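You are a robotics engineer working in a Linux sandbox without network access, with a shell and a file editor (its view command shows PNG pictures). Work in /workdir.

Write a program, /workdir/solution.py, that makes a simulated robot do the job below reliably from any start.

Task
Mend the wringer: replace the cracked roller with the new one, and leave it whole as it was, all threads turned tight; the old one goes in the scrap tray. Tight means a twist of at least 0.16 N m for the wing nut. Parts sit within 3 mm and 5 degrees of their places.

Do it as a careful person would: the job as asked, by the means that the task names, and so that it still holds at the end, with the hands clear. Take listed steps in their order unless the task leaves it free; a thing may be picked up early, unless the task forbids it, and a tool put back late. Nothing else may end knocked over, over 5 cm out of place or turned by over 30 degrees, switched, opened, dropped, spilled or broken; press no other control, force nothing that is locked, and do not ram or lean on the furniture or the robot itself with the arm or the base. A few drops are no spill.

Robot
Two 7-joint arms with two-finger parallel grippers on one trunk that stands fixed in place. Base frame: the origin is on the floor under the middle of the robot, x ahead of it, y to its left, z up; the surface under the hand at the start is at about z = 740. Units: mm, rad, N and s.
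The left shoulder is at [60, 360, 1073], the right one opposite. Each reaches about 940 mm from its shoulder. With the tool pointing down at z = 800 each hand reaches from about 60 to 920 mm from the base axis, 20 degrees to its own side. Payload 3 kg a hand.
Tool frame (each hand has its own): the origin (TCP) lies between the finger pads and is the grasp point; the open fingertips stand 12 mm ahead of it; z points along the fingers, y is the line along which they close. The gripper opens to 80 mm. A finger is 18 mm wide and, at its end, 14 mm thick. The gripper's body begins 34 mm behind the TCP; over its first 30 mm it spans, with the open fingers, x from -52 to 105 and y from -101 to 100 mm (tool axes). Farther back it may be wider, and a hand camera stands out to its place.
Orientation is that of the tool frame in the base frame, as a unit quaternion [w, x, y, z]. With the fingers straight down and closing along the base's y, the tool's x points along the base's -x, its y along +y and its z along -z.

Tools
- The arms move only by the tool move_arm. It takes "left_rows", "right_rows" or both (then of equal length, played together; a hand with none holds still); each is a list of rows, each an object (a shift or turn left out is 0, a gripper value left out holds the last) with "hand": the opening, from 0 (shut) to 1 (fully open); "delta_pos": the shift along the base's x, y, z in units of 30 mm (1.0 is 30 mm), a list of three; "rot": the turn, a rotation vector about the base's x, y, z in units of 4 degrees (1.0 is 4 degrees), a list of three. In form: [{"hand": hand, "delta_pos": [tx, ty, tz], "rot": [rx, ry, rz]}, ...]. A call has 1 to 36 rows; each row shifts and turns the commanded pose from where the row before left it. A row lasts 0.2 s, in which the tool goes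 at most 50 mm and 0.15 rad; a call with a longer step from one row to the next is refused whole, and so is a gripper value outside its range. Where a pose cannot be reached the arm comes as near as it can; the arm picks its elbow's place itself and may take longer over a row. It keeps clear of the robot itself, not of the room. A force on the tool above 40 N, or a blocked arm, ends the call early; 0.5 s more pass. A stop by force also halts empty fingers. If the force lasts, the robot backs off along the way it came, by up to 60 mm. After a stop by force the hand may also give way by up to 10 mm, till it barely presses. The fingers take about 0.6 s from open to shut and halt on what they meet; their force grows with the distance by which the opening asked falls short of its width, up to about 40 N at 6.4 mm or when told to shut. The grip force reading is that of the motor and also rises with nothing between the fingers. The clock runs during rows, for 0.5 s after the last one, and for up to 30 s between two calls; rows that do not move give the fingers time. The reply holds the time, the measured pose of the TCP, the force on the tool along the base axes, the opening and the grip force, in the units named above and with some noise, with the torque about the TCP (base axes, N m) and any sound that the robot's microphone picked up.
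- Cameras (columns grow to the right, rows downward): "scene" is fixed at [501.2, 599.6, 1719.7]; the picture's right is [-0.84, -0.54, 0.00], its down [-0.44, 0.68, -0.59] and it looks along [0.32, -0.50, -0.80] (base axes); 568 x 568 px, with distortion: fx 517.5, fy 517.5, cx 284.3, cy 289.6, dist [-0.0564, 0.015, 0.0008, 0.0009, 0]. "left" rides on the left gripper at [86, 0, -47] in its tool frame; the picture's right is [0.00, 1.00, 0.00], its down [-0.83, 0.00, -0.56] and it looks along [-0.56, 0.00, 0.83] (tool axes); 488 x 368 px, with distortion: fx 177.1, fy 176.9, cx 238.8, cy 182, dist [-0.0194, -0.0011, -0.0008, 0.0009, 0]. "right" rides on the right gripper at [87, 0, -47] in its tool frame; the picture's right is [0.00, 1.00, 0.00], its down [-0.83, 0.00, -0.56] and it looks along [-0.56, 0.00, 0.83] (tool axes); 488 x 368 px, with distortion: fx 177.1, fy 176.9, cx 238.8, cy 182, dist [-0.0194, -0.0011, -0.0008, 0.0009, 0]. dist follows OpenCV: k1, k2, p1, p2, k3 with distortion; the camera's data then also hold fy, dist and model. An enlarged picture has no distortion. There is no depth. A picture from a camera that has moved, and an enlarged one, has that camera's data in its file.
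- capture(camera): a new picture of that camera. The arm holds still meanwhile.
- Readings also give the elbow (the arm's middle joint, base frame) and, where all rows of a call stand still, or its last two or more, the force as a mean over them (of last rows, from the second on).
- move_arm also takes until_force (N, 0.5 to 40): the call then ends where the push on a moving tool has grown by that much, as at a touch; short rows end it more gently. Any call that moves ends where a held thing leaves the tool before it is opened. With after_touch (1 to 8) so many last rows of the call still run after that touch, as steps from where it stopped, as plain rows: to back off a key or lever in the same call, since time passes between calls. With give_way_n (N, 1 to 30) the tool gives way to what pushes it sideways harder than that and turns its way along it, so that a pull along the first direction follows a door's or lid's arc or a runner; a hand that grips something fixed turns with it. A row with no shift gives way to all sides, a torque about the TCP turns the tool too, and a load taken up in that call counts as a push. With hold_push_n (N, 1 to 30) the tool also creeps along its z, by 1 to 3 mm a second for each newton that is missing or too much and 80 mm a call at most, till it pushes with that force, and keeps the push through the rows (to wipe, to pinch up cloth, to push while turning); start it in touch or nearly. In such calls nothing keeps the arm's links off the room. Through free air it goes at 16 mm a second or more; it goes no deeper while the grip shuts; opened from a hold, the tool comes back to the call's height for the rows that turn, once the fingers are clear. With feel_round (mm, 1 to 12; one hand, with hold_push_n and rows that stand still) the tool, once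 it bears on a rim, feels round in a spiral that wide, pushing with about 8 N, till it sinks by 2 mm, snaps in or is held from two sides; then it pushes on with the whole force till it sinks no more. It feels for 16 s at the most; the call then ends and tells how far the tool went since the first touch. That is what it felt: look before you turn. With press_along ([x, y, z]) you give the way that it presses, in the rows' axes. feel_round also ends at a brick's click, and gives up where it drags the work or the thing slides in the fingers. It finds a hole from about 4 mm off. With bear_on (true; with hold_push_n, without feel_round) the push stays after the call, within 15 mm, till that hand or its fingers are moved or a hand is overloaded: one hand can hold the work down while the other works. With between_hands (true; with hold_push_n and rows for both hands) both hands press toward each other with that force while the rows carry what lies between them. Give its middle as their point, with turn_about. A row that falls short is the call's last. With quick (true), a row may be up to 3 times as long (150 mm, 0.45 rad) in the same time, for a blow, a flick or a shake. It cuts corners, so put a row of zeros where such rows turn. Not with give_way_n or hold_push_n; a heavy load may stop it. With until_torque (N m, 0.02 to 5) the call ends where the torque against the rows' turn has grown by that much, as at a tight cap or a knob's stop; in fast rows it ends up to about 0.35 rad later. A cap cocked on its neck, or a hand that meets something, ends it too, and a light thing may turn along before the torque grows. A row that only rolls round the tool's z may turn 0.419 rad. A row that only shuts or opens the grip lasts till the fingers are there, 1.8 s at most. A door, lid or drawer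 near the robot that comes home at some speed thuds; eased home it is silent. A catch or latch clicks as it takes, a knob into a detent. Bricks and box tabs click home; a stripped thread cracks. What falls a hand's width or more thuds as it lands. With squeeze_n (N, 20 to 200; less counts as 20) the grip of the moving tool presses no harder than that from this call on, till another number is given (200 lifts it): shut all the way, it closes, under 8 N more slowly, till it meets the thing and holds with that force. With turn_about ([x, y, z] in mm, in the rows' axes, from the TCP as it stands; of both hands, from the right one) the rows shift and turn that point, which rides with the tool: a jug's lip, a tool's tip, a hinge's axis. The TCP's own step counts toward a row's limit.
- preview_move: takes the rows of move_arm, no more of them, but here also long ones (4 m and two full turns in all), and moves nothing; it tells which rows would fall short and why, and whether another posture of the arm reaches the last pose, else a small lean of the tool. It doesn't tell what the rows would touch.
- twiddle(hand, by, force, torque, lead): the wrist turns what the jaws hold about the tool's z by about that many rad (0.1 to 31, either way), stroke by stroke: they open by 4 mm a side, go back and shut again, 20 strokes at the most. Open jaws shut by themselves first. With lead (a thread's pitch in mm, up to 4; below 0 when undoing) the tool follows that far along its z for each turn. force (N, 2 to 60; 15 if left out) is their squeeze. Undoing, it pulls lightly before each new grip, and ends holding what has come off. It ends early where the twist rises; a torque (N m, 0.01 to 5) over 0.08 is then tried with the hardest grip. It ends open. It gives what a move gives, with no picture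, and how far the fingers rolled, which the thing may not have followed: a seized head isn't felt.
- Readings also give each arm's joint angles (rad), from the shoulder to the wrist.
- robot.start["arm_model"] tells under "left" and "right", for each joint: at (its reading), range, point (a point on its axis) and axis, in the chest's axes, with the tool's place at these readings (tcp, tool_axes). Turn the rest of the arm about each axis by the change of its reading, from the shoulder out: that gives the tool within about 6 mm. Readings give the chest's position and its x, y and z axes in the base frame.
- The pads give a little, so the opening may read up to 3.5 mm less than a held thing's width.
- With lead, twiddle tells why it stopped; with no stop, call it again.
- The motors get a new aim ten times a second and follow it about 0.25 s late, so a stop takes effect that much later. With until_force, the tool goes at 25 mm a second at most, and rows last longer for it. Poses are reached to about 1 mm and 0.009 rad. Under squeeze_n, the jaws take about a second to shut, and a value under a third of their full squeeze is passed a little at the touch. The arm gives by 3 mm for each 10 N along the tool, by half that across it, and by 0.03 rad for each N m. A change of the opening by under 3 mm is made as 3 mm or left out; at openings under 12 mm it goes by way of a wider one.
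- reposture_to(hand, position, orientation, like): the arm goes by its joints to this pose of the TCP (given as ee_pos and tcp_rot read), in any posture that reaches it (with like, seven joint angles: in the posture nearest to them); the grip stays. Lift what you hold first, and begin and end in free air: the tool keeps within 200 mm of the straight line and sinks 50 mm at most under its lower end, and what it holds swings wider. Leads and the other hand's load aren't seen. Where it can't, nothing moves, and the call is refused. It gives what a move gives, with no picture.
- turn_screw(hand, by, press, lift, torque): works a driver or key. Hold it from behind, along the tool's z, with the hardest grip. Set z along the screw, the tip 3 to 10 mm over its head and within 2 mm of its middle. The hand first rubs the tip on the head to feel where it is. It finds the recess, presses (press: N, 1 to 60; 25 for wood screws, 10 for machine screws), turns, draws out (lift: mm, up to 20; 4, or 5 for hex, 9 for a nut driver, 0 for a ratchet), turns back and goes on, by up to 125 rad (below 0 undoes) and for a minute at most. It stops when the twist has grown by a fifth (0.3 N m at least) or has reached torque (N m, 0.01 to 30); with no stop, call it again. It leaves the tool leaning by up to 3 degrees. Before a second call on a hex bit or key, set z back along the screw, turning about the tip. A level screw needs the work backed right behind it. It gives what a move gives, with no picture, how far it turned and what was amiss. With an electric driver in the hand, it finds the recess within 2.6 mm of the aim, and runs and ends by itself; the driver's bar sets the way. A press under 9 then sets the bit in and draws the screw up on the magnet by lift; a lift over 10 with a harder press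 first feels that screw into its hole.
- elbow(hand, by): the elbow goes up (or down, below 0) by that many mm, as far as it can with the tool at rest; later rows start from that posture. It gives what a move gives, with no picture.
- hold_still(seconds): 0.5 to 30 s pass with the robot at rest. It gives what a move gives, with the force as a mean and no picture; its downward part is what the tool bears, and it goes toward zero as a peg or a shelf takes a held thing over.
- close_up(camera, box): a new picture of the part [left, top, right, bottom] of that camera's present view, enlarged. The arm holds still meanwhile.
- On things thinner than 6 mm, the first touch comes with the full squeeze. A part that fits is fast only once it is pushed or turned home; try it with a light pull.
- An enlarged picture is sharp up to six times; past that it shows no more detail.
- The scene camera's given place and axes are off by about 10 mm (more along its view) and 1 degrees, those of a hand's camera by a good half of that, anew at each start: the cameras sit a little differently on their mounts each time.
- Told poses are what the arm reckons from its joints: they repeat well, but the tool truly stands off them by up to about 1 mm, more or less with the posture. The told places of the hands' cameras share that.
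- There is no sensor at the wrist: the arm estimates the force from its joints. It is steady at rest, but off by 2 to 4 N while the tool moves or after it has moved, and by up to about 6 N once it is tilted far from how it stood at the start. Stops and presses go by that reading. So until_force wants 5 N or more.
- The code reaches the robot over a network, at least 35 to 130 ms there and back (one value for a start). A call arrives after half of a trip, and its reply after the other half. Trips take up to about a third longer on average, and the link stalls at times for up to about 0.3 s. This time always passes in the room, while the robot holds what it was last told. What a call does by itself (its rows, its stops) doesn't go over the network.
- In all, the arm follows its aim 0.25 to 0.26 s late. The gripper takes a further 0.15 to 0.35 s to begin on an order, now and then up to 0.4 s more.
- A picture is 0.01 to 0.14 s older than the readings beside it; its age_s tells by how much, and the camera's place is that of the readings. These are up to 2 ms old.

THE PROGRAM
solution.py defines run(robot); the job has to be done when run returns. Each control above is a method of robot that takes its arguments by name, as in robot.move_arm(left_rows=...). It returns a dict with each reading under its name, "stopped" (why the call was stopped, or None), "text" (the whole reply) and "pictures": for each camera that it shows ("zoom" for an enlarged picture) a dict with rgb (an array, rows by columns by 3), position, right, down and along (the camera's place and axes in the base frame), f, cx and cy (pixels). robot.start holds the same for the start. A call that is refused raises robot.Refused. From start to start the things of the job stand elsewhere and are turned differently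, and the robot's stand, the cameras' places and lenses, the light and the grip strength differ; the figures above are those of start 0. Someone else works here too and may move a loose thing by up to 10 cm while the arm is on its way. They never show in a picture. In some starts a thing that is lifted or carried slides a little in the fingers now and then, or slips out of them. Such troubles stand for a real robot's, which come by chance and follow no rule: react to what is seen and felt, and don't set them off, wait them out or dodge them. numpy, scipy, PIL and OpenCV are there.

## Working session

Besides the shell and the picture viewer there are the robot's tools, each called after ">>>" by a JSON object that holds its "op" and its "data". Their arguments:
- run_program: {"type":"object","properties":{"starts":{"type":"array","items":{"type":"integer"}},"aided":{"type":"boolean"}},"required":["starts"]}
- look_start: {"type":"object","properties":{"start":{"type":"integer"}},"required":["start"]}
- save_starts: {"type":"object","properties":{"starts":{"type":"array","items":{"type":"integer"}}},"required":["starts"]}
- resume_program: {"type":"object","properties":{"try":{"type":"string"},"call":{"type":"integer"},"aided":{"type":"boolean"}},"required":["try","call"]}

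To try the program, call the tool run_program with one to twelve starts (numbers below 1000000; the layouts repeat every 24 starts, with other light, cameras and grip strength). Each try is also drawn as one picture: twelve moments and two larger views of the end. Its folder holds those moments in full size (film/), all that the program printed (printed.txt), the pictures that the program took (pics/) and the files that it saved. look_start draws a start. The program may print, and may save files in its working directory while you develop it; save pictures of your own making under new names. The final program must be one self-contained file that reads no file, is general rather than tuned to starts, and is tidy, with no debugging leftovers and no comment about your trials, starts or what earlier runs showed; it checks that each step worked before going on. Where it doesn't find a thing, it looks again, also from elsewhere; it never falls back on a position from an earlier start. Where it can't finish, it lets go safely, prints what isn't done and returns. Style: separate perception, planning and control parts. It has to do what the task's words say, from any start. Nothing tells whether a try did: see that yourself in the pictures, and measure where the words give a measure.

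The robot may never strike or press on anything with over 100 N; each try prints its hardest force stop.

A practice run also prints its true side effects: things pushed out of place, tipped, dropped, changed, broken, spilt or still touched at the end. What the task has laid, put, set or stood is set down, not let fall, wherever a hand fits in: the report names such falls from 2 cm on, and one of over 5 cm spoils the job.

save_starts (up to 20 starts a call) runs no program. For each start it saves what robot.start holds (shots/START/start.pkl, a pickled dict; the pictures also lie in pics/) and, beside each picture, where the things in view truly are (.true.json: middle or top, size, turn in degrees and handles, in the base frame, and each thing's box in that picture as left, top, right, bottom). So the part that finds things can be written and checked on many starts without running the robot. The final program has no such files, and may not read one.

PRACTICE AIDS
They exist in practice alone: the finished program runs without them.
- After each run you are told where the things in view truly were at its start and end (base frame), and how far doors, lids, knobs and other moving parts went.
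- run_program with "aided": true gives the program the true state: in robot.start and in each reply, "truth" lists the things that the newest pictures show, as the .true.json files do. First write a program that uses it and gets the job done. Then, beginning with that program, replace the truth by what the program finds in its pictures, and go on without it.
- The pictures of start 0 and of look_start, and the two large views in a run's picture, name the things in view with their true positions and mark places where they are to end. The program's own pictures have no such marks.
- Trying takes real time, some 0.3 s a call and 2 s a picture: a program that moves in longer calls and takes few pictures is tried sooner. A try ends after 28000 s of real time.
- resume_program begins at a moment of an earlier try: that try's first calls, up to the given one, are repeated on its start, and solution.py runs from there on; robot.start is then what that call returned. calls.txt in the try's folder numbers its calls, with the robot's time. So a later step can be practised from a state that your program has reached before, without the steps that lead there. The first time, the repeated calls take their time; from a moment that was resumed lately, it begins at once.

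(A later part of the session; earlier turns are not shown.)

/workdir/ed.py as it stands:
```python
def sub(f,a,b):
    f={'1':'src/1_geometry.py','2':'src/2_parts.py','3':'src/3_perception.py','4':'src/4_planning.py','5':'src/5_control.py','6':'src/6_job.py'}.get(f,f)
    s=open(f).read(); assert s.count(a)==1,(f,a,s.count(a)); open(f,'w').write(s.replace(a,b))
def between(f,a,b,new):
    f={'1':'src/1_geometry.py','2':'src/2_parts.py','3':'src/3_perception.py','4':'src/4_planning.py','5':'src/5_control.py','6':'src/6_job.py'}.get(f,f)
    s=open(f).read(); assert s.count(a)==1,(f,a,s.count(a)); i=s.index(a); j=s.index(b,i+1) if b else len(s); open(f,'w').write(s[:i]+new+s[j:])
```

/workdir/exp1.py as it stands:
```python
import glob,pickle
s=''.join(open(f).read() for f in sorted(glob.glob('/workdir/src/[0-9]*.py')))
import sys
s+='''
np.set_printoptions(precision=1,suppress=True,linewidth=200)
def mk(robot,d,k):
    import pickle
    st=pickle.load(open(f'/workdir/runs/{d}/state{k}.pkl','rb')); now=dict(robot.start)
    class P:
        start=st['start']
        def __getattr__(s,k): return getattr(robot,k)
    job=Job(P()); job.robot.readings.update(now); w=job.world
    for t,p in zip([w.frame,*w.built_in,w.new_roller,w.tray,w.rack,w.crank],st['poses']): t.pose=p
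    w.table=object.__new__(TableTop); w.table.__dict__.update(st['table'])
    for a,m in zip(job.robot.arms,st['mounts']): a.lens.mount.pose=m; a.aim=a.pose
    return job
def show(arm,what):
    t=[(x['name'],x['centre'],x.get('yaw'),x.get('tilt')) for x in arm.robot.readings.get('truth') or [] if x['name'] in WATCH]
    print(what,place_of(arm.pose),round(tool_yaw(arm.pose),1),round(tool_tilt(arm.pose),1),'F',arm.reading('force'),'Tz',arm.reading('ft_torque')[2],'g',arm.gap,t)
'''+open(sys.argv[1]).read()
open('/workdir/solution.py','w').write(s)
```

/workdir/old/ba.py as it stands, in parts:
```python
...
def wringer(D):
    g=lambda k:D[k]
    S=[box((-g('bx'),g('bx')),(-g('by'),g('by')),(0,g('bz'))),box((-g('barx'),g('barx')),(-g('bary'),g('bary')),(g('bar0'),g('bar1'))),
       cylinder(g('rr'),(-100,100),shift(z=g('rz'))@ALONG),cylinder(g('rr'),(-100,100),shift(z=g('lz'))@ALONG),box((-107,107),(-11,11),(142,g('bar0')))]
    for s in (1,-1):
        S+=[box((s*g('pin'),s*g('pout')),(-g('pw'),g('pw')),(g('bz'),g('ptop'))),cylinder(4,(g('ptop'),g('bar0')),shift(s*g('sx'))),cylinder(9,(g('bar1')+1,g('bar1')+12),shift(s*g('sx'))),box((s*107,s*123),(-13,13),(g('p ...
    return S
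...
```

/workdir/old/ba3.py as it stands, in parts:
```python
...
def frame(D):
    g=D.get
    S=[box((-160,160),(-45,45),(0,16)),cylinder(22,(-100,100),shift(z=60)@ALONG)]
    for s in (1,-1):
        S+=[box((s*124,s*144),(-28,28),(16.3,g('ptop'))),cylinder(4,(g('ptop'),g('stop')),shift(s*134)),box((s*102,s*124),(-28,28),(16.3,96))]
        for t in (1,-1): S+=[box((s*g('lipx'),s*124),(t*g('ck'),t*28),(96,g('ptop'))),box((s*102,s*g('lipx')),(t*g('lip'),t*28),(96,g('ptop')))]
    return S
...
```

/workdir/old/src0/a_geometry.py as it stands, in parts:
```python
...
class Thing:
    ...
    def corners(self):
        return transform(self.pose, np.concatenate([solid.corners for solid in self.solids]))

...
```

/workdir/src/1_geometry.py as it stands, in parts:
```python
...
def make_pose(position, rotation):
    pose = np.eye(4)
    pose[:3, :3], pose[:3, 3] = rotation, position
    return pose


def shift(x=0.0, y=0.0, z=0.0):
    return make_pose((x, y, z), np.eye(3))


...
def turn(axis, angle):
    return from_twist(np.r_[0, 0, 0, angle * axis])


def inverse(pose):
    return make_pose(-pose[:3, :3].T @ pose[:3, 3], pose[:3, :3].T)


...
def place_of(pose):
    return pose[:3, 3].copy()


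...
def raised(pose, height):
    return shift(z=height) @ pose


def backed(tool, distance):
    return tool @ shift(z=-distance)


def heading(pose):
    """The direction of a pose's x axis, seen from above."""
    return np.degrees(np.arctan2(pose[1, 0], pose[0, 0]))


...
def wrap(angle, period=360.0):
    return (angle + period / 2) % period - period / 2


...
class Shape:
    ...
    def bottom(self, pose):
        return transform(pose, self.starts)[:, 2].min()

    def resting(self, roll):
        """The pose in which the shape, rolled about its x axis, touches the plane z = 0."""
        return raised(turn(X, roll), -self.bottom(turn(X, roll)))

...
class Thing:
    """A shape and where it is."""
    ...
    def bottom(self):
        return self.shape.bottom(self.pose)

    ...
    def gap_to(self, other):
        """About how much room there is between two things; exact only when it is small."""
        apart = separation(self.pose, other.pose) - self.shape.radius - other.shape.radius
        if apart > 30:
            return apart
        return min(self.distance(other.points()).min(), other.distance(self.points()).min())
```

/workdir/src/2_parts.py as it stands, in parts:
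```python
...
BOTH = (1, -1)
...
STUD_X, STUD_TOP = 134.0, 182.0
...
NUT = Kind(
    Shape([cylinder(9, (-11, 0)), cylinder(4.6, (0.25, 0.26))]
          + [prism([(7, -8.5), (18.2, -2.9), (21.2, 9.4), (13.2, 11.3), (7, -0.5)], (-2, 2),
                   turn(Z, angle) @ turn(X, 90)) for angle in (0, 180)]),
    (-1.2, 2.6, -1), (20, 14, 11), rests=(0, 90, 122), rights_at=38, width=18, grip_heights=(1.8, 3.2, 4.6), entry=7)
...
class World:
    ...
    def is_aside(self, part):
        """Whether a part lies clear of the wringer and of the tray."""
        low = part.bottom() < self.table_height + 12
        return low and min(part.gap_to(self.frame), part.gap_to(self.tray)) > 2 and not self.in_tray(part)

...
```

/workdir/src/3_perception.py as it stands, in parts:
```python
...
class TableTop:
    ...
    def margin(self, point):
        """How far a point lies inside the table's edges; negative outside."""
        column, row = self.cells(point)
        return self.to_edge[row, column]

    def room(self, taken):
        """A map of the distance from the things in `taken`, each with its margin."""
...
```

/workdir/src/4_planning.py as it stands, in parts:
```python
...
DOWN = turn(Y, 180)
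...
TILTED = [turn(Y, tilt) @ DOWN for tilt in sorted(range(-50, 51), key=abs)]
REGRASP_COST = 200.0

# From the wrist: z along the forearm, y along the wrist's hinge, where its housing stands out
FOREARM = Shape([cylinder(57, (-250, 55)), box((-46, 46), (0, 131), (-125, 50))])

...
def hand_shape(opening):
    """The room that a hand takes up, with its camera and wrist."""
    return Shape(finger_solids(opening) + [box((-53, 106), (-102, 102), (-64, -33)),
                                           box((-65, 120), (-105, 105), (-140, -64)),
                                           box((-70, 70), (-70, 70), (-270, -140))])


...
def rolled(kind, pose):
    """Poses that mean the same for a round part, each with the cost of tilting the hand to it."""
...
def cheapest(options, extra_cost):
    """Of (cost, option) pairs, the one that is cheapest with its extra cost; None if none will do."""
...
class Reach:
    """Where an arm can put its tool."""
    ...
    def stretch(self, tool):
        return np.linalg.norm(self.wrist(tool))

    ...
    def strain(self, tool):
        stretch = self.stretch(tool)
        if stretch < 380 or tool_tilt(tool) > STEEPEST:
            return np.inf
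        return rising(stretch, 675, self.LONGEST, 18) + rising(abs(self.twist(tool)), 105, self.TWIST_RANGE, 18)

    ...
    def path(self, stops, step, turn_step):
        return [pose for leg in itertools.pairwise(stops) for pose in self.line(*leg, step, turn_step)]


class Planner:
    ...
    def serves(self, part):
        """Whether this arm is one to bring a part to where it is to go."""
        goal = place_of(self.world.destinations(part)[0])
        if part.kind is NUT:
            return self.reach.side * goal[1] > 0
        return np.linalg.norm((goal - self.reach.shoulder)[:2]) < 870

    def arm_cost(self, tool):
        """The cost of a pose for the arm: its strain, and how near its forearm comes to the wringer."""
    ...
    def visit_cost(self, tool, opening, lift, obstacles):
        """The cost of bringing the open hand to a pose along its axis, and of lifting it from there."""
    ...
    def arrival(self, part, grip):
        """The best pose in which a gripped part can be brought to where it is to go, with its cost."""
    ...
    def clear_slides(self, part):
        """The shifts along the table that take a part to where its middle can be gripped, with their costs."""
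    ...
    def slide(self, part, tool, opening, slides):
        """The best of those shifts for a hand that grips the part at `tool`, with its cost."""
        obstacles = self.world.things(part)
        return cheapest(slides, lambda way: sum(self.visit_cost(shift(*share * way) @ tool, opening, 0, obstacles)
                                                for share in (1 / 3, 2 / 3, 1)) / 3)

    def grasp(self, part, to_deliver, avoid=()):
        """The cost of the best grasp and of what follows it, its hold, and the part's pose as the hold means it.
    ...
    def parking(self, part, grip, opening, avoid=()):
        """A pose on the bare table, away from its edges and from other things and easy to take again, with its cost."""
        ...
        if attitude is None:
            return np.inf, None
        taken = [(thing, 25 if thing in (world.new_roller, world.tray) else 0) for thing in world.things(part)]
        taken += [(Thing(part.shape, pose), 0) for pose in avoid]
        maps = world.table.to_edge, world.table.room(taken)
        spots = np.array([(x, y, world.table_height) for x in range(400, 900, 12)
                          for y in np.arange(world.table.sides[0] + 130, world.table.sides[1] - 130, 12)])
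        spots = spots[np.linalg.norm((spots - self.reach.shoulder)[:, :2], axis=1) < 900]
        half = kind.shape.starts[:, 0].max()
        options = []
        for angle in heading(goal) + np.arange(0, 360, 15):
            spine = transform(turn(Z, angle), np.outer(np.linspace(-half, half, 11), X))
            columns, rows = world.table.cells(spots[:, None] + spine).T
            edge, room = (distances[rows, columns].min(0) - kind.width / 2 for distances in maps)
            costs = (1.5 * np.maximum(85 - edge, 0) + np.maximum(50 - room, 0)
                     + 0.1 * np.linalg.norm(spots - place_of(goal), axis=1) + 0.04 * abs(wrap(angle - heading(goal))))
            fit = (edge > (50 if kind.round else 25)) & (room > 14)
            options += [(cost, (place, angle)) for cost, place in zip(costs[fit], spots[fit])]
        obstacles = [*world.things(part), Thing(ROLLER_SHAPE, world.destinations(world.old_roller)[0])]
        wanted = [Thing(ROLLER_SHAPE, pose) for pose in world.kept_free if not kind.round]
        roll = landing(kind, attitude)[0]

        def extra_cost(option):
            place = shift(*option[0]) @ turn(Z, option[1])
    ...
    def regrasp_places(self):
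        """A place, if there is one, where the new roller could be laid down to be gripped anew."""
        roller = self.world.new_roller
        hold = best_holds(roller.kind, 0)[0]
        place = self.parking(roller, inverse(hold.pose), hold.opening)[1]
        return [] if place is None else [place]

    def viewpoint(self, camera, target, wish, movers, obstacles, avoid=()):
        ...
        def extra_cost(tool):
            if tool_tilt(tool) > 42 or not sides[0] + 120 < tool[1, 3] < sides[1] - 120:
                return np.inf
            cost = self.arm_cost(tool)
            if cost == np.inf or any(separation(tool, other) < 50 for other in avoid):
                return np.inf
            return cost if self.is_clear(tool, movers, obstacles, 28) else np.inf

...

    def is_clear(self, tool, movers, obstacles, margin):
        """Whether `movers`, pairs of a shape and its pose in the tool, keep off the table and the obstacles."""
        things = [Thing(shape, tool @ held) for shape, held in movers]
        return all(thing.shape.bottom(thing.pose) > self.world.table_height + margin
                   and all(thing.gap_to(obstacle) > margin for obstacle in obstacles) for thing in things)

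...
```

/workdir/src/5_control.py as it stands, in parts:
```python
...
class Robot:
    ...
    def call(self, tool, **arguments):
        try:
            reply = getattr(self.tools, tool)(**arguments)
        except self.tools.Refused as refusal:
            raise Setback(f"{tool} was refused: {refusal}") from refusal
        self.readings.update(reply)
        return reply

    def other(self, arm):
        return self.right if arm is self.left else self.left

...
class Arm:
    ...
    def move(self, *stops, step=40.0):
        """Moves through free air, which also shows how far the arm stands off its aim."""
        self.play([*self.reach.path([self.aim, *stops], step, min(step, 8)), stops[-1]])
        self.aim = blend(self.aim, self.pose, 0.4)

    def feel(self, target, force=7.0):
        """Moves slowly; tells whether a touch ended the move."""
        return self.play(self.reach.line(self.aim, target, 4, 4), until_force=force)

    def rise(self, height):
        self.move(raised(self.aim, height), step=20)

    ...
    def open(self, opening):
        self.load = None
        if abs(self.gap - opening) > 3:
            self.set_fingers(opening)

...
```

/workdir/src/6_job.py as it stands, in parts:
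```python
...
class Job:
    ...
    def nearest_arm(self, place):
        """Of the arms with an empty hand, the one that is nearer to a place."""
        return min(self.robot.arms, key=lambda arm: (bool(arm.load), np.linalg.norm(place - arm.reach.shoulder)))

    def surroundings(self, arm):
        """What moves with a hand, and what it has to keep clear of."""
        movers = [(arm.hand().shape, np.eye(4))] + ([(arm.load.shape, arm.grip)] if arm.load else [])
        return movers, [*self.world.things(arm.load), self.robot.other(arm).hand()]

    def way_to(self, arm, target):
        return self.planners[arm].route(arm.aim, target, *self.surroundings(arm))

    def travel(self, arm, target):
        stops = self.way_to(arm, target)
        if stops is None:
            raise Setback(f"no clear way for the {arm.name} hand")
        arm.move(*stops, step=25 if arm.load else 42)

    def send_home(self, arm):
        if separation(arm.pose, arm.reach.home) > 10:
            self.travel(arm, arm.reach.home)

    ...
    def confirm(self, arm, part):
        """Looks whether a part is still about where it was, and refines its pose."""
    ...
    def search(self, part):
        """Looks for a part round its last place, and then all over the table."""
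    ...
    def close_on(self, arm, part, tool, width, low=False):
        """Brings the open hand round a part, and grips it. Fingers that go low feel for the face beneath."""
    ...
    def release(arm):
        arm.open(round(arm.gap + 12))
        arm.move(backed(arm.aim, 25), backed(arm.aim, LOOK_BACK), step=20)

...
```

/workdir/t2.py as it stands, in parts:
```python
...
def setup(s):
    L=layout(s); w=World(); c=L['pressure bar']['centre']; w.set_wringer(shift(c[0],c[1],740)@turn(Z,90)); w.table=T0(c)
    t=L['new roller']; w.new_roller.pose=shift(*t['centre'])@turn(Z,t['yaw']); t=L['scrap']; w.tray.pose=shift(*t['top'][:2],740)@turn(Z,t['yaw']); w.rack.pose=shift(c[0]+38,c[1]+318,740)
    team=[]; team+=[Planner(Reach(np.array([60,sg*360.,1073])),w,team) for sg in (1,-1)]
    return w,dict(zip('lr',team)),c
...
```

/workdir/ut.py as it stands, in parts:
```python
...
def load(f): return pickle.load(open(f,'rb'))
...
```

```bash
cd /workdir; cat runs/02[1-6]_*/log.txt | grep " verify " | python3 -c "
import sys,re,collections
d=collections.defaultdict(list)
for l in sys.stdin:
    m=re.search(r'verify (\w+) q=(\S+)',l); d[m.group(1)].append(float(m.group(2)))
for k,v in d.items(): print(k,sorted(x for x in v if x>0.55 and x<0.86),sum(x>=0.86 for x in v))
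"; python3 - <<'E'
from ed import *
between('4','    def is_clear(self, tool, movers, obstacles, margin):',None,'''    def room(self, tool, movers, obstacles):
        """How far `movers`, pairs of a shape and its pose in the tool, keep off the table and the obstacles."""
        things = [Thing(shape, tool @ held) for shape, held in movers]
        return min(*(thing.bottom() - self.world.table_height for thing in things),
                   *(thing.gap_to(obstacle) for thing in things for obstacle in obstacles))

    def route(self, start, target, movers, obstacles):
        """The stops of the lowest clear way to a target at one height; None if there is none."""
        def lifted(pose, height):
            return raised(pose, max(height - pose[2, 3], 0))

        for detour, height in itertools.product(((), (self.reach.home,)), range(760, 1180, 20)):
            if height >= min(start[2, 3], target[2, 3]) - 20:
                stops = [lifted(start, height), *detour, lifted(target, height)]
                if all(self.reach.stretch(pose) < Reach.LONGEST + 4 and self.room(pose, movers, obstacles) > CLEARANCE
                       for pose in [stops[0], *self.reach.path(stops, 20, 10)]):
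                    return [*stops, target]
        return None

    def skim(self, corners, movers, load):
        """Stops along a track, each as low as the load, which is the last of the movers, can be carried there."""
        track, obstacles = [corners[0], *self.reach.path(corners, 24, 8)], self.world.things(load)
        heights = np.array([pose[2, 3] for pose in track])
        for index, pose in enumerate(track[1:-1], 1):
            lowest = raised(pose, self.world.table_height + CARRY_HEIGHT - load.shape.bottom(pose @ movers[-1][1]))
            extra = STUD_TOP + 40 - CARRY_HEIGHT
            while extra > 0 and (spare := self.room(raised(lowest, extra), movers, obstacles) - CLEARANCE) > 6:
                extra = max(extra - spare, 0)
            heights[index] = lowest[2, 3] + extra
        apart = np.abs(np.subtract.outer(*2 * [np.arange(len(track))]))
        heights = (heights - 45 * np.maximum(apart - 1, 0)).max(1)
        return [raised(pose, height - pose[2, 3]) for pose, height in zip(track, heights)] + [corners[-1]]

    def hazard(self, stops, load, grip):
        """How high, and how near the table's edges, a load is carried along a way."""
        poses = [tool @ grip for tool in self.reach.path(stops, 25, 9)]
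        return sum((load.shape.bottom(pose) - self.world.table_height + 20)
                   * (1 + max(120 - self.world.table.margin(place_of(pose)), 0) / 80) for pose in poses)

    def carrying_route(self, start, target, movers, obstacles, load):
        """The stops of a way that keeps a load low and well over the table; None if there is none."""
        order = 1 if start[2, 3] > target[2, 3] else -1
        high, low = [start, target][::order]
        exits = [[]] + [[shift(*85 * self.world.frame.pose[:3, axis] * sign) @ high] for axis in (0, 1) for sign in BOTH]
        turns = [[], [make_pose(place_of(low), high[:3, :3])]]
        ways = [self.skim([high, *first, *second, low][::order], movers, load) for first in exits for second in turns]

        def blocked(stops):
            free = all(self.arm_cost(tool) < np.inf and self.room(tool, movers, obstacles) > CLEARANCE - 2
                       for tool in stops[1:-2])
            return 0 if free else np.inf

        return cheapest([(self.hazard([start, *stops], load, movers[-1][1]), stops) for stops in ways], blocked)[1]
''')
sub('4','''            return cost if self.is_clear(tool, movers, obstacles, 28) else np.inf''','''            return cost if self.room(tool, movers, obstacles) > 2 * CLEARANCE else np.inf''')
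sub('4','''REGRASP_COST = 200.0
''','''REGRASP_COST = 200.0
CLEARANCE = 14.0        # of a moving hand and its load
CARRY_HEIGHT = 58.0     # of a load: above any loose thing on the table, yet with little way to fall
''')
sub('6','''        return self.planners[arm].route(arm.aim, target, *self.surroundings(arm))
''','''        planner, trip = self.planners[arm], (arm.aim, target, *self.surroundings(arm))
        return (arm.load and planner.carrying_route(*trip, arm.load)) or planner.route(*trip)
''')
sub('6','''        """Of the arms with an empty hand, the one that is nearer to a place."""
        return min(self.robot.arms, key=lambda arm: (bool(arm.load), np.linalg.norm(place - arm.reach.shoulder)))''','''        return min(self.robot.arms, key=lambda arm: np.linalg.norm(place - arm.reach.shoulder))''')
E
cat > t6.py <<'E'
# offline: carrying routes
exec(open('/workdir/t2.py').read().split("if sys.argv[0]")[0])
def show(P,h,part,g,a,b,w,label):
    movers=[(hand_shape(int(part.kind.width)),np.eye(4)),(part.shape,g)]; o='lr'[h=='l']
    obs=[*w.things(part),Thing(hand_shape(54),P[o].reach.home)]; t0=time.time()
    new=P[h].carrying_route(a,b,movers,obs,part); t1=time.time(); old=P[h].route(a,b,movers,obs)
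    hz=[round(P[h].hazard([a,*s],part,g)) if s else None for s in (old,new)]
    rows=[len(P[h].reach.path([a,*s],25,8.01)) if s else None for s in (old,new)]
    print(' ',label,h,hz,rows,'%.1fs'%(t1-t0),np.round(a[:3,3]),np.round(b[:3,3]), ' '.join('%d,%d,%d'%(*s[:2,3],part.shape.bottom(s@g)-740) for s in new[::3]) if new and V else '')
    TOT.append([hz[0] or 0,hz[1] or hz[0] or 0])
V='-v' in sys.argv; TOT=[]
for s in [int(x) for x in sys.argv[1:] if x!='-v']:
    w,P,c=setup(s); w.kept_free=P['l'].regrasp_places(); print(s)
    for part,deliver in [(p,False) for p in w.built_in[:4]]+[(p,True) for p in (w.old_roller,w.new_roller,w.yoke,w.bar,*w.nuts)]:
        for _ in range(4):
            pl={h:P[h].grasp(part,deliver) for h in P if part.kind is not NUT or P[h].serves(part)}; h=min(pl,key=lambda h:pl[h][0]+0.05*abs(part.pose[1,3]-P[h].reach.shoulder[1])); cost,hold,pose=pl[h]
            g=inverse(hold.pose)
            if not hold.lifts:
                way=P[h].slide(part,pose@hold.pose,hold.opening,P[h].clear_slides(part))[1]; part.pose=shift(*way)@part.pose; continue
            a=raised(pose,25 if w.is_aside(part) else part.kind.entry+18)@hold.pose; part.pose=a@g
            goal=P[h].arrival(part,g)[1] if deliver and hold.delivers else None
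            p=goal if goal is not None else P[h].parking(part,g,hold.opening)[1]
            show(P,h,part,g,a,raised(p,30 if goal is None else 40 if part is w.old_roller else part.kind.entry+18)@hold.pose,w,part.name[-8:])
            part.pose=p if goal is not None else shift(*p[:2,3],740)@turn(Z,heading(p))@part.shape.resting(0)
            if goal is not None or not deliver: break
print(np.sum(TOT,0))
E
timeout 550 python3 t6.py 0 1 -v
```

```text
tray [0.57, 0.58, 0.59, 0.59, 0.59, 0.64, 0.67] 1
bar [] 15
nut [0.56, 0.6, 0.61, 0.64, 0.67, 0.7, 0.72, 0.73, 0.76, 0.78, 0.79, 0.82, 0.84, 0.84, 0.85, 0.85] 57
roller [0.59, 0.6, 0.7, 0.71, 0.72, 0.75, 0.83] 11
yoke [0.59, 0.71, 0.84, 0.84, 0.85, 0.85, 0.85, 0.85] 20
0
  wing nut l [3441, 2944] [22, 25] 2.1s [770. 134. 953.] [700. 528. 783.] 770,134,200 758,196,190 747,258,97 736,320,65 725,382,71 714,445,58 703,507,58
  wing nut r [3267, 2715] [21, 23] 1.9s [ 770. -134.  953.] [ 772. -504.  783.] 770,-134,200 770,-199,188 770,-264,97 771,-329,58 771,-395,58 771,-460,58 772,-504,30
  sure bar r [3779, 3739] [16, 18] 1.3s [770. -12. 953.] [616. -96. 783.] 770,-12,200 728,-34,195 686,-57,162 644,-80,160 616,-96,71
  ing yoke r [5530, 4196] [28, 29] 3.0s [770.   0. 935.] [ 808. -456.  807.] 770,0,198 775,-68,195 781,-136,173 787,-205,171 792,-273,124 798,-342,58 804,-410,58 808,-456,30
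  d roller r [4360, 4088] [23, 23] 2.4s [770.  12. 921.] [ 823. -329.  807.] 769,11,195 779,-51,193 789,-115,194 799,-179,197 809,-243,139 819,-307,91
  w roller l [4212, 3969] [22, 26] 1.9s [669. 295. 792.] [770. -12. 921.] 668,294,57 672,228,133 675,163,135 678,97,132 682,31,143 706,-11,159 769,-11,181
  ing yoke r [5776, 4340] [29, 29] 3.2s [ 808. -456.  802.] [770.   0. 935.] 808,-456,58 802,-387,62 796,-319,62 790,-250,124 785,-182,171 779,-114,173 773,-45,198 770,0,158
  sure bar r [3880, 3871] [16, 18] 1.1s [616. -96. 778.] [770. -12. 953.] 616,-96,118 658,-73,160 700,-50,174 742,-27,195 770,-12,200
  wing nut l [3603, 3061] [22, 25] 1.8s [700. 528. 778.] [770. 134. 953.] 700,528,58 711,465,58 722,403,58 733,341,58 744,279,58 755,216,154 766,154,200
  wing nut r [3430, 2988] [21, 24] 2.5s [ 772. -504.  778.] [ 770. -134.  953.] 772,-504,58 771,-442,58 771,-381,61 770,-320,62 770,-259,97 770,-197,189 770,-134,200
1
  wing nut l [3635, 3026] [22, 25] 2.0s [720. 134. 953.] [604. 516. 783.] 720,134,200 701,194,190 683,254,111 665,314,60 646,375,58 628,435,58 610,495,58
  wing nut r [2916, 2571] [18, 21] 1.8s [ 720. -134.  953.] [ 784. -444.  783.] 720,-134,200 732,-196,190 745,-258,97 758,-320,58 771,-382,58 784,-444,58
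  sure bar r [5732, 4688] [30, 33] 3.3s [720.   0. 953.] [ 760. -528.  783.] 720,0,200 725,-66,195 730,-132,195 735,-198,195 740,-264,123 745,-330,58 750,-396,58 755,-462,58 760,-528,58
  ing yoke l [5530, 4175] [28, 29] 2.5s [720.   0. 935.] [784. 456. 807.] 720,0,195 729,68,195 739,136,173 748,205,163 758,273,125 768,342,58 777,410,58 784,456,30
  d roller r [3927, 3597] [21, 20] 1.9s [720.  12. 921.] [ 801. -264.  807.] 720,12,195 738,-51,201 757,-115,195 776,-179,182 795,-242,130
  w roller l [4098, 3928] [19, 21] 1.0s [591. 198. 788.] [720. -12. 921.] 591,197,139 623,145,143 655,92,159 687,40,195 720,-12,195
  ing yoke l [5776, 4300] [29, 29] 2.2s [784. 456. 802.] [720.   0. 935.] 784,456,58 774,387,58 764,319,58 755,250,125 745,182,173 736,114,170 726,45,195 720,0,158
  sure bar r [5886, 4879] [30, 33] 3.4s [ 760. -528.  778.] [720.   0. 953.] 760,-528,58 755,-462,58 750,-396,58 745,-330,61 740,-264,123 735,-198,195 730,-132,195 725,-66,201 720,0,200
  wing nut l [3780, 3162] [22, 25] 1.7s [604. 516. 778.] [720. 134. 953.] 604,516,58 622,455,58 640,395,58 658,335,58 677,274,66 695,214,150 713,154,200
  wing nut r [3175, 2939] [19, 23] 2.2s [ 784. -444.  778.] [ 720. -134.  953.] 784,-444,58 769,-392,58 754,-340,60 739,-288,61 724,-236,142 720,-176,200 720,-134,200
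[85733 73176]
```

```bash
cd /workdir; python3 - <<'E'
from ed import *
between('4','    def hazard(self, stops, load, grip):','    def carrying_route','''    def hazard(self, stops, load, grip):
        """How high a load is carried along a way; it counts more near the table's edges and over the wringer."""
        world, total = self.world, 0.0
        for tool in self.reach.path(stops, 25, 9):
            height = load.shape.bottom(tool @ grip) - world.table_height
            over_wringer = Thing(load.shape, raised(tool @ grip, 50 - height)).gap_to(world.frame) < 5
            near_edge = max(120 - world.table.margin(place_of(tool @ grip)), 0) / 80
            total += (height + 20) * (1 + near_edge + 3 * over_wringer)
        return total

''')
sub('4','''        exits = [[]] + [[shift(*85 * self.world.frame.pose[:3, axis] * sign) @ high] for axis in (0, 1) for sign in BOTH]
''','''        exits = [[]] + [[shift(*aside * self.world.frame.pose[:3, 1]) @ high] for aside in (80, -80, 150, -150)]
''')
sub('4','''                     + 0.1 * np.linalg.norm(spots - place_of(goal), axis=1) + 0.04 * abs(wrap(angle - heading(goal))))''','''                     + 0.07 * carry + 0.04 * abs(wrap(angle - heading(goal))))''')
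sub('4','''        half = kind.shape.starts[:, 0].max()
''','''        carry = sum(np.linalg.norm((spots - place_of(pose))[:, :2], axis=1) for pose in (part.pose, goal))
        half = kind.shape.starts[:, 0].max()
''')
E
timeout 550 python3 t6.py 0 1 2 -v
```

```text
0
  wing nut l [4744, 4265] [22, 25] 2.5s [770. 134. 953.] [700. 528. 783.] 770,134,200 758,196,190 747,258,97 736,320,65 725,382,71 714,445,58 703,507,58
  wing nut r [5649, 5227] [18, 20] 2.4s [ 770. -134.  953.] [ 676. -216.  783.] 770,-134,204 710,-133,197 687,-150,150 683,-175,149 678,-199,117 676,-216,30
  sure bar r [11391, 10707] [29, 53] 3.5s [770. -12. 953.] [ 796. -519.  783.] 770,-12,200 705,-11,173 641,-11,162 634,-54,136 656,-117,157 678,-181,153 700,-244,154 722,-307,156 744,-371,82 767,-434,58 789,-497,58 796,-519,58 796,-519,58 796,-519,58 796,-519,30
  ing yoke l [6530, 5441] [16, 16] 2.0s [770.   0. 935.] [616.  -0. 807.] 770,0,195 718,0,195 667,0,123 616,0,97
  d roller r [10813, 11579] [23, 38] 3.0s [770.  12. 921.] [ 823. -329.  807.] 769,11,181 705,12,159 641,12,85 642,-25,129 676,-82,147 710,-139,182 744,-196,182 777,-253,138 811,-309,58
  w roller l [9896, 6751] [22, 25] 2.6s [669. 295. 792.] [770. -12. 921.] 668,294,57 673,228,133 677,163,136 682,97,136 686,31,149 709,-11,154 769,-11,181
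  ing yoke l [7368, 6053] [17, 16] 2.0s [616.   0. 802.] [770.   0. 935.] 616,0,97 667,0,123 718,0,195 770,0,195
  sure bar r [12206, 11555] [29, 53] 4.2s [ 796. -519.  778.] [770. -12. 953.] 796,-519,58 796,-519,58 796,-519,58 796,-519,62 781,-476,62 759,-413,62 737,-350,111 715,-286,156 693,-223,143 671,-159,150 649,-96,155 627,-33,122 662,-11,162 727,-11,195 770,-12,200
  wing nut l [5567, 5042] [22, 25] 1.8s [700. 528. 778.] [770. 134. 953.] 700,528,58 711,465,58 722,403,58 733,341,58 744,279,58 755,216,154 766,154,200
  wing nut r [6459, 6119] [18, 21] 2.7s [ 676. -216.  778.] [ 770. -134.  953.] 676,-216,78 680,-191,142 684,-166,149 688,-142,150 730,-134,204 770,-134,200
1
  wing nut l [4404, 4220] [19, 23] 2.2s [720. 134. 953.] [628. 444. 783.] 720,134,200 702,192,191 685,250,111 668,308,58 651,366,58 633,424,58
  wing nut r [4219, 3943] [18, 21] 1.9s [ 720. -134.  953.] [ 808. -432.  783.] 720,-134,200 737,-193,190 755,-253,114 772,-312,58 790,-372,58 808,-432,58
  sure bar l [11391, 11014] [29, 31] 3.8s [720.   0. 953.] [760. 504. 783.] 720,0,200 725,65,195 730,131,196 735,197,195 740,262,154 746,328,58 751,394,58 756,460,58 760,504,30
  ing yoke r [12375, 9156] [29, 54] 3.2s [720.   0. 935.] [ 724. -492.  807.] 720,0,195 655,0,159 591,0,95 583,-42,88 603,-106,129 623,-171,131 643,-235,94 663,-299,58 683,-363,58 703,-427,58 724,-492,58 724,-492,58 724,-492,58 724,-492,58 724,-492,58 724,-492,30
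  d roller r [9728, 10047] [21, 20] 2.5s [720.  12. 921.] [ 801. -264.  807.] 720,12,195 738,-51,201 757,-115,195 776,-179,184 795,-242,130
  w roller l [8479, 6811] [19, 22] 1.5s [591. 198. 788.] [720. -12. 921.] 591,197,100 604,140,140 617,83,143 631,26,139 660,-11,154 720,-12,181
  ing yoke r [13156, 9849] [30, 54] 3.9s [ 724. -492.  802.] [720.   0. 935.] 724,-492,58 724,-492,58 724,-492,58 724,-492,58 724,-492,58 717,-470,61 697,-406,66 677,-342,58 657,-278,58 636,-213,130 616,-149,129 596,-85,125 576,-21,84 612,0,95 677,0,195 720,0,158
  sure bar l [12206, 11841] [29, 31] 3.7s [760. 504. 778.] [720.   0. 953.] 760,504,58 754,438,58 749,372,58 744,306,78 739,241,154 733,175,195 728,109,196 723,43,195 720,0,200
  wing nut l [5323, 5048] [20, 23] 1.8s [628. 444. 778.] [720. 134. 953.] 628,444,58 645,385,58 662,327,58 679,269,66 697,211,170 714,153,200
  wing nut r [5138, 4782] [19, 21] 2.6s [ 808. -432.  778.] [ 720. -134.  953.] 808,-432,58 790,-372,58 772,-312,61 755,-253,115 737,-193,190 720,-134,200
2
  wing nut l [4744, 4237] [22, 25] 2.4s [770. 184. 953.] [700. 578. 783.] 770,184,200 758,246,190 747,308,111 736,370,58 725,432,58 714,495,58 703,557,58
  wing nut r [4589, 4187] [20, 24] 2.4s [770. -84. 953.] [ 772. -442.  783.] 770,-84,200 770,-147,190 770,-210,116 771,-273,58 771,-336,58 771,-399,58 772,-442,30
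  sure bar l [5037, 5584] [14, 19] 2.0s [770.  50. 953.] [616.  26. 783.] 770,50,200 710,50,195 671,44,126 643,35,127 616,26,110
  ing yoke l [7551, 6084] [19, 23] 2.0s [770.  50. 935.] [676. 278. 807.] 770,50,195 710,50,159 687,91,129 683,153,129 679,215,129 676,278,125
  d roller r [10814, 11064] [23, 22] 2.5s [770.  62. 921.] [ 785. -281.  807.] 769,62,195 772,-2,200 775,-66,195 778,-130,195 781,-195,152 783,-259,104
  w roller l [11886, 7725] [26, 29] 2.5s [577. 391. 788.] [770.  38. 921.] 577,391,57 585,324,58 593,258,58 601,192,58 609,126,58 617,60,58 662,38,100 727,38,181 769,38,158
  ing yoke l [8337, 6959] [20, 25] 1.9s [676. 278. 802.] [770.  50. 935.] 676,278,80 678,240,129 681,183,125 685,126,125 688,69,126 730,50,195 770,50,158
  sure bar l [5803, 6356] [14, 19] 1.7s [616.  26. 778.] [770.  50. 953.] 616,26,65 634,32,126 662,41,127 690,50,172 750,50,200
  wing nut l [5916, 5567] [26, 27] 2.0s [700. 578. 778.] [770. 184. 953.] 700,578,58 710,521,58 720,465,58 730,409,58 740,352,142 750,296,142 760,240,188 770,184,201
  wing nut r [5507, 4934] [21, 23] 2.4s [ 772. -442.  778.] [770. -84. 953.] 772,-442,58 771,-378,58 771,-315,61 770,-252,65 770,-189,142 770,-126,200 770,-84,200
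[237226 212147]
```

```bash
cd /workdir; python3 - <<'E'
from ed import *
between('4','    def hazard(self, stops, load, grip):',None,'''    def hazard(self, stops, load, grip):
        """The harm that a fall might do along a way: more from a height, near an edge and over the wringer."""
        world, total = self.world, 0.0
        for tool in self.reach.path(stops, 25, 9):
            height = load.shape.bottom(tool @ grip) - world.table_height
            fallen = Thing(load.shape, raised(tool @ grip, 8 - height))
            over_wringer = min(fallen.gap_to(world.frame), fallen.gap_to(world.crank)) < 5
            near_edge = max(100 - world.table.margin(place_of(fallen.pose)), 0) / 80
            total += (height + 20) * (1 + near_edge + over_wringer * (10 if load.kind.round else 4))
        return total

    def carrying_route(self, start, target, movers, obstacles, load):
        """The stops of a way that keeps a load low and over the bare table; None if there is none."""
        order = 1 if start[2, 3] > target[2, 3] else -1
        high, low = [start, target][::order]
        along, across, _ = self.world.frame.pose[:3, :3].T
        abreast = along * (along @ (place_of(low) - place_of(high)))
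        tracks = [[high, low]] + [[high, *(shift(*aside * across + share * abreast) @ high for share in shares), low]
                                  for aside in (85, 130, -85, -130) for shares in ((0,), (0, 0.5), (0, 0.85))]
        ways = [self.skim(track[::order], movers, load) for track in tracks
                if all(self.reach.strain(corner) < np.inf for corner in track[1:-1])]

        def blocked(stops):
            free = all(self.arm_cost(tool) < np.inf and self.room(tool, movers, obstacles) > CLEARANCE - 2
                       for tool in stops[1:-2])
            return 0 if free else np.inf

        return cheapest([(self.hazard([start, *stops], load, movers[-1][1]), stops) for stops in ways], blocked)[1]
''')
E
timeout 550 python3 t6.py 0 1 5 -v
```

```text
0
  wing nut l [6015, 5585] [22, 25] 1.5s [770. 134. 953.] [700. 528. 783.] 770,134,200 758,196,190 747,258,97 736,320,65 725,382,71 714,445,58 703,507,58
  wing nut r [8152, 5869] [18, 20] 1.3s [ 770. -134.  953.] [ 676. -216.  783.] 770,-134,204 706,-133,194 683,-150,152 680,-175,149 677,-199,111 676,-216,30
  sure bar r [15062, 9419] [29, 41] 2.5s [770. -12. 953.] [ 796. -519.  783.] 770,-12,200 706,-11,174 685,-59,160 685,-131,155 685,-203,145 684,-275,58 684,-347,58 684,-419,58 707,-458,58 740,-481,58 774,-503,58 796,-519,30
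  ing yoke l [7021, 7100] [16, 18] 1.2s [770.   0. 935.] [616.  -0. 807.] 770,0,195 706,0,154 665,0,123 635,0,109 616,0,30
  d roller r [32381, 14392] [23, 38] 2.0s [770.  12. 921.] [ 823. -329.  807.] 769,11,181 706,12,159 684,-32,125 684,-99,137 684,-166,137 684,-233,125 694,-281,58 724,-292,58 753,-303,58 783,-314,58 813,-325,58
  w roller l [25331, 15512] [22, 27] 1.6s [669. 295. 792.] [770. -12. 921.] 668,294,57 673,243,92 679,192,128 684,141,137 684,75,135 684,9,127 727,-11,181 769,-11,158
  ing yoke l [8019, 7904] [17, 18] 1.3s [616.   0. 802.] [770.   0. 935.] 616,0,97 645,0,109 675,0,123 727,0,195 770,0,158
  sure bar r [16097, 10349] [29, 40] 2.9s [ 796. -519.  778.] [770. -12. 953.] 796,-519,58 762,-496,58 729,-473,62 696,-450,66 684,-395,58 684,-323,61 684,-251,98 685,-179,149 685,-107,158 685,-35,162 727,-11,195 770,-12,200
  wing nut l [7058, 6582] [22, 25] 1.2s [700. 528. 778.] [770. 134. 953.] 700,528,58 711,465,58 722,403,58 733,341,58 744,279,58 755,216,154 766,154,200
  wing nut r [9187, 6988] [18, 21] 1.9s [ 676. -216.  778.] [ 770. -134.  953.] 676,-216,77 678,-191,142 681,-166,152 684,-142,149 727,-134,204 770,-134,200
1
  wing nut l [5677, 5546] [19, 23] 2.3s [720. 134. 953.] [628. 444. 783.] 720,134,200 702,192,191 685,250,111 668,308,58 651,366,58 633,424,58
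  wing nut r [7092, 6006] [18, 25] 1.9s [ 720. -134.  953.] [ 808. -432.  783.] 720,-134,204 783,-134,194 805,-173,149 806,-233,148 806,-292,58 807,-352,58 807,-412,58
  sure bar l [14207, 9399] [29, 41] 2.9s [720.   0. 953.] [760. 504. 783.] 720,0,200 656,0,172 635,47,152 635,119,154 635,190,153 635,261,76 635,333,60 635,404,62 660,443,58 697,466,58 735,488,58 760,504,30
  ing yoke r [16366, 9320] [29, 45] 2.2s [720.   0. 935.] [ 724. -492.  807.] 720,0,195 656,0,154 635,-46,127 635,-116,129 635,-185,125 634,-255,80 634,-325,58 634,-394,58 647,-428,58 666,-444,58 685,-460,58 704,-476,58 724,-492,58
  d roller r [31946, 30920] [21, 37] 1.4s [720.  12. 921.] [ 801. -264.  807.] 720,12,181 655,12,159 590,12,102 590,-58,102 590,-128,102 590,-199,102 628,-230,154 686,-241,188 743,-252,133 801,-264,88
  w roller l [20535, 15181] [19, 22] 1.2s [591. 198. 788.] [720. -12. 921.] 591,197,99 603,140,139 615,83,142 627,26,142 656,-11,159 720,-12,181
  ing yoke r [17326, 10205] [30, 45] 2.4s [ 724. -492.  802.] [720.   0. 935.] 724,-492,58 704,-476,58 685,-460,58 666,-444,61 647,-428,65 634,-394,58 634,-325,58 634,-255,80 635,-185,129 635,-116,129 635,-46,127 656,0,154 720,0,195
  sure bar l [15242, 10400] [29, 41] 2.2s [760. 504. 778.] [720.   0. 953.] 760,504,58 722,481,58 685,458,58 647,435,58 635,380,58 635,309,58 635,238,121 635,166,153 635,95,154 635,23,152 677,0,195 720,0,200
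  wing nut l [6816, 6593] [20, 23] 1.9s [628. 444. 778.] [720. 134. 953.] 628,444,58 645,385,58 662,327,58 679,269,66 697,211,170 714,153,200
  wing nut r [8231, 7058] [19, 25] 2.3s [ 808. -432.  778.] [ 720. -134.  953.] 808,-432,58 807,-372,58 806,-312,62 806,-253,97 805,-193,149 805,-134,186 741,-134,204
5
  wing nut l [5786, 5770] [14, 19] 1.5s [720. 184. 953.] [616. 266. 783.] 720,184,204 656,184,194 630,204,149 623,235,153 616,266,115
  wing nut r [7301, 5723] [18, 20] 1.3s [720. -84. 953.] [ 628. -190.  783.] 720,-84,204 656,-83,194 633,-105,149 631,-137,146 629,-168,66 628,-190,30
  sure bar l [6145, 7492] [14, 19] 1.4s [720.  50. 953.] [568.  50. 783.] 720,50,200 656,50,172 618,50,129 593,50,129 568,50,111
  ing yoke l [14636, 8424] [27, 32] 2.6s [720.  50. 935.] [580. 470. 807.] 720,50,195 656,50,154 635,96,130 635,166,128 635,236,129 625,298,80 610,355,58 595,412,58 580,470,58
  d roller r [30647, 15696] [25, 37] 2.0s [720.  62. 921.] [ 793. -322.  807.] 719,62,181 654,62,154 589,62,92 589,-7,94 589,-77,90 589,-147,88 589,-217,58 606,-268,58 657,-283,58 708,-297,58 759,-312,58 792,-321,44
  w roller l [25338, 17423] [22, 40] 1.8s [831. 339. 796.] [720.  38. 921.] 831,339,58 770,328,110 710,316,141 650,305,145 590,294,71 590,224,102 590,154,102 590,84,102 611,38,101 676,38,181 720,38,158
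  ing yoke l [15619, 9306] [28, 32] 2.3s [580. 470. 802.] [720.  50. 935.] 580,470,58 595,412,58 610,355,58 625,298,80 635,236,129 635,166,128 635,96,130 656,50,154 720,50,198
  sure bar l [7151, 8441] [14, 18] 1.4s [568.  50. 778.] [720.  50. 953.] 568,50,109 613,50,129 659,50,175 704,50,200
  wing nut l [6821, 6969] [14, 20] 1.4s [616. 266. 778.] [720. 184. 953.] 616,266,112 622,238,149 628,211,152 635,184,186 698,184,204
  wing nut r [8336, 6770] [18, 20] 1.4s [ 628. -190.  778.] [720. -84. 953.] 628,-190,58 630,-158,111 632,-126,149 634,-94,149 677,-84,204 720,-84,200
[405541 292342]
```

```bash
cd /workdir; python3 -c "
import pickle; print(pickle.load(open('runs/026_start29/state6.pkl','rb'))['calls'])"; cat > e_c.py <<'E'
WATCH=('bearing yoke','pressure bar','new roller')
def run(robot):
    global WATCH
    job=mk(robot,'026_start29',6); w=job.world
    for part,offs in ((w.bar,(60,96,132)),(w.yoke,(60,90)),(w.new_roller,(45,80))):
        WATCH=(part.name,)
        for off in offs:
            best=[]
            for arm in job.robot.arms:
                for sg in BOTH:
                    for fl in (0,180):
                        p=rolled(part.kind,part.pose)[6 if part.kind.round else 0][1]
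                        tool=p@turn(Z,fl)@shift(sg*off,0,part.kind.grip_heights[0])@DOWN
                        best.append((job.planners[arm].visit_cost(tool,round(part.kind.width+22),40,w.things(part)),arm.name,arm,tool))
            c,_,arm,tool=min(best,key=lambda b:b[0])
            if c==np.inf: print('none',part.name,off); continue
            job.send_home(job.robot.other(arm)); arm.open(part.kind.width+22); job.travel(arm,backed(tool,70))
            job.close_on(arm,part,tool,part.kind.width); aim=arm.aim
            arm.rise(60); arm.move(shift(0,40,0)@arm.aim,step=25); arm.move(raised(aim,60),step=25); arm.robot.call('hold_still',seconds=2)
            arm.robot.call('capture',camera=arm.name); show(arm,f'{part.name} {off}'); print([t['foot_top_z'] for t in arm.robot.readings['truth'] if t['name']==part.name])
            arm.feel(raised(aim,-3),12); job.release(arm); job.confirm(arm,part)
E
python3 exp1.py e_c.py
```

```text
283
```

```bash
cd /workdir; ls; cat e_c.py; wc -l src/*.py
```

```text
build.py
cal1.pkl
dev.py
drops.py
e_a.py
e_b.py
e_c.py
ed.py
exp1.py
harness.py
lg.py
lg2.py
lib0.py
mont.py
old
pics
runs
shots
solution.py
src
start0
t1.py
t2.py
t3.py
t4.py
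t5.py
t6.py
tab.py
ut.py
v
WATCH=('bearing yoke','pressure bar','new roller')
def run(robot):
    global WATCH
    job=mk(robot,'026_start29',6); w=job.world
    for part,offs in ((w.bar,(60,96,132)),(w.yoke,(60,90)),(w.new_roller,(45,80))):
        WATCH=(part.name,)
        for off in offs:
            best=[]
            for arm in job.robot.arms:
                for sg in BOTH:
                    for fl in (0,180):
                        p=rolled(part.kind,part.pose)[6 if part.kind.round else 0][1]
                        tool=p@turn(Z,fl)@shift(sg*off,0,part.kind.grip_heights[0])@DOWN
                        best.append((job.planners[arm].visit_cost(tool,round(part.kind.width+22),40,w.things(part)),arm.name,arm,tool))
            c,_,arm,tool=min(best,key=lambda b:b[0])
            if c==np.inf: print('none',part.name,off); continue
            job.send_home(job.robot.other(arm)); arm.open(part.kind.width+22); job.travel(arm,backed(tool,70))
            job.close_on(arm,part,tool,part.kind.width); aim=arm.aim
            arm.rise(60); arm.move(shift(0,40,0)@arm.aim,step=25); arm.move(raised(aim,60),step=25); arm.robot.call('hold_still',seconds=2)
            arm.robot.call('capture',camera=arm.name); show(arm,f'{part.name} {off}'); print([t['foot_top_z'] for t in arm.robot.readings['truth'] if t['name']==part.name])
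            arm.feel(raised(aim,-3),12); job.release(arm); job.confirm(arm,part)
  207 src/1_geometry.py
  141 src/2_parts.py
  329 src/3_perception.py
  484 src/4_planning.py
  161 src/5_control.py
  612 src/6_job.py
 1934 total
```

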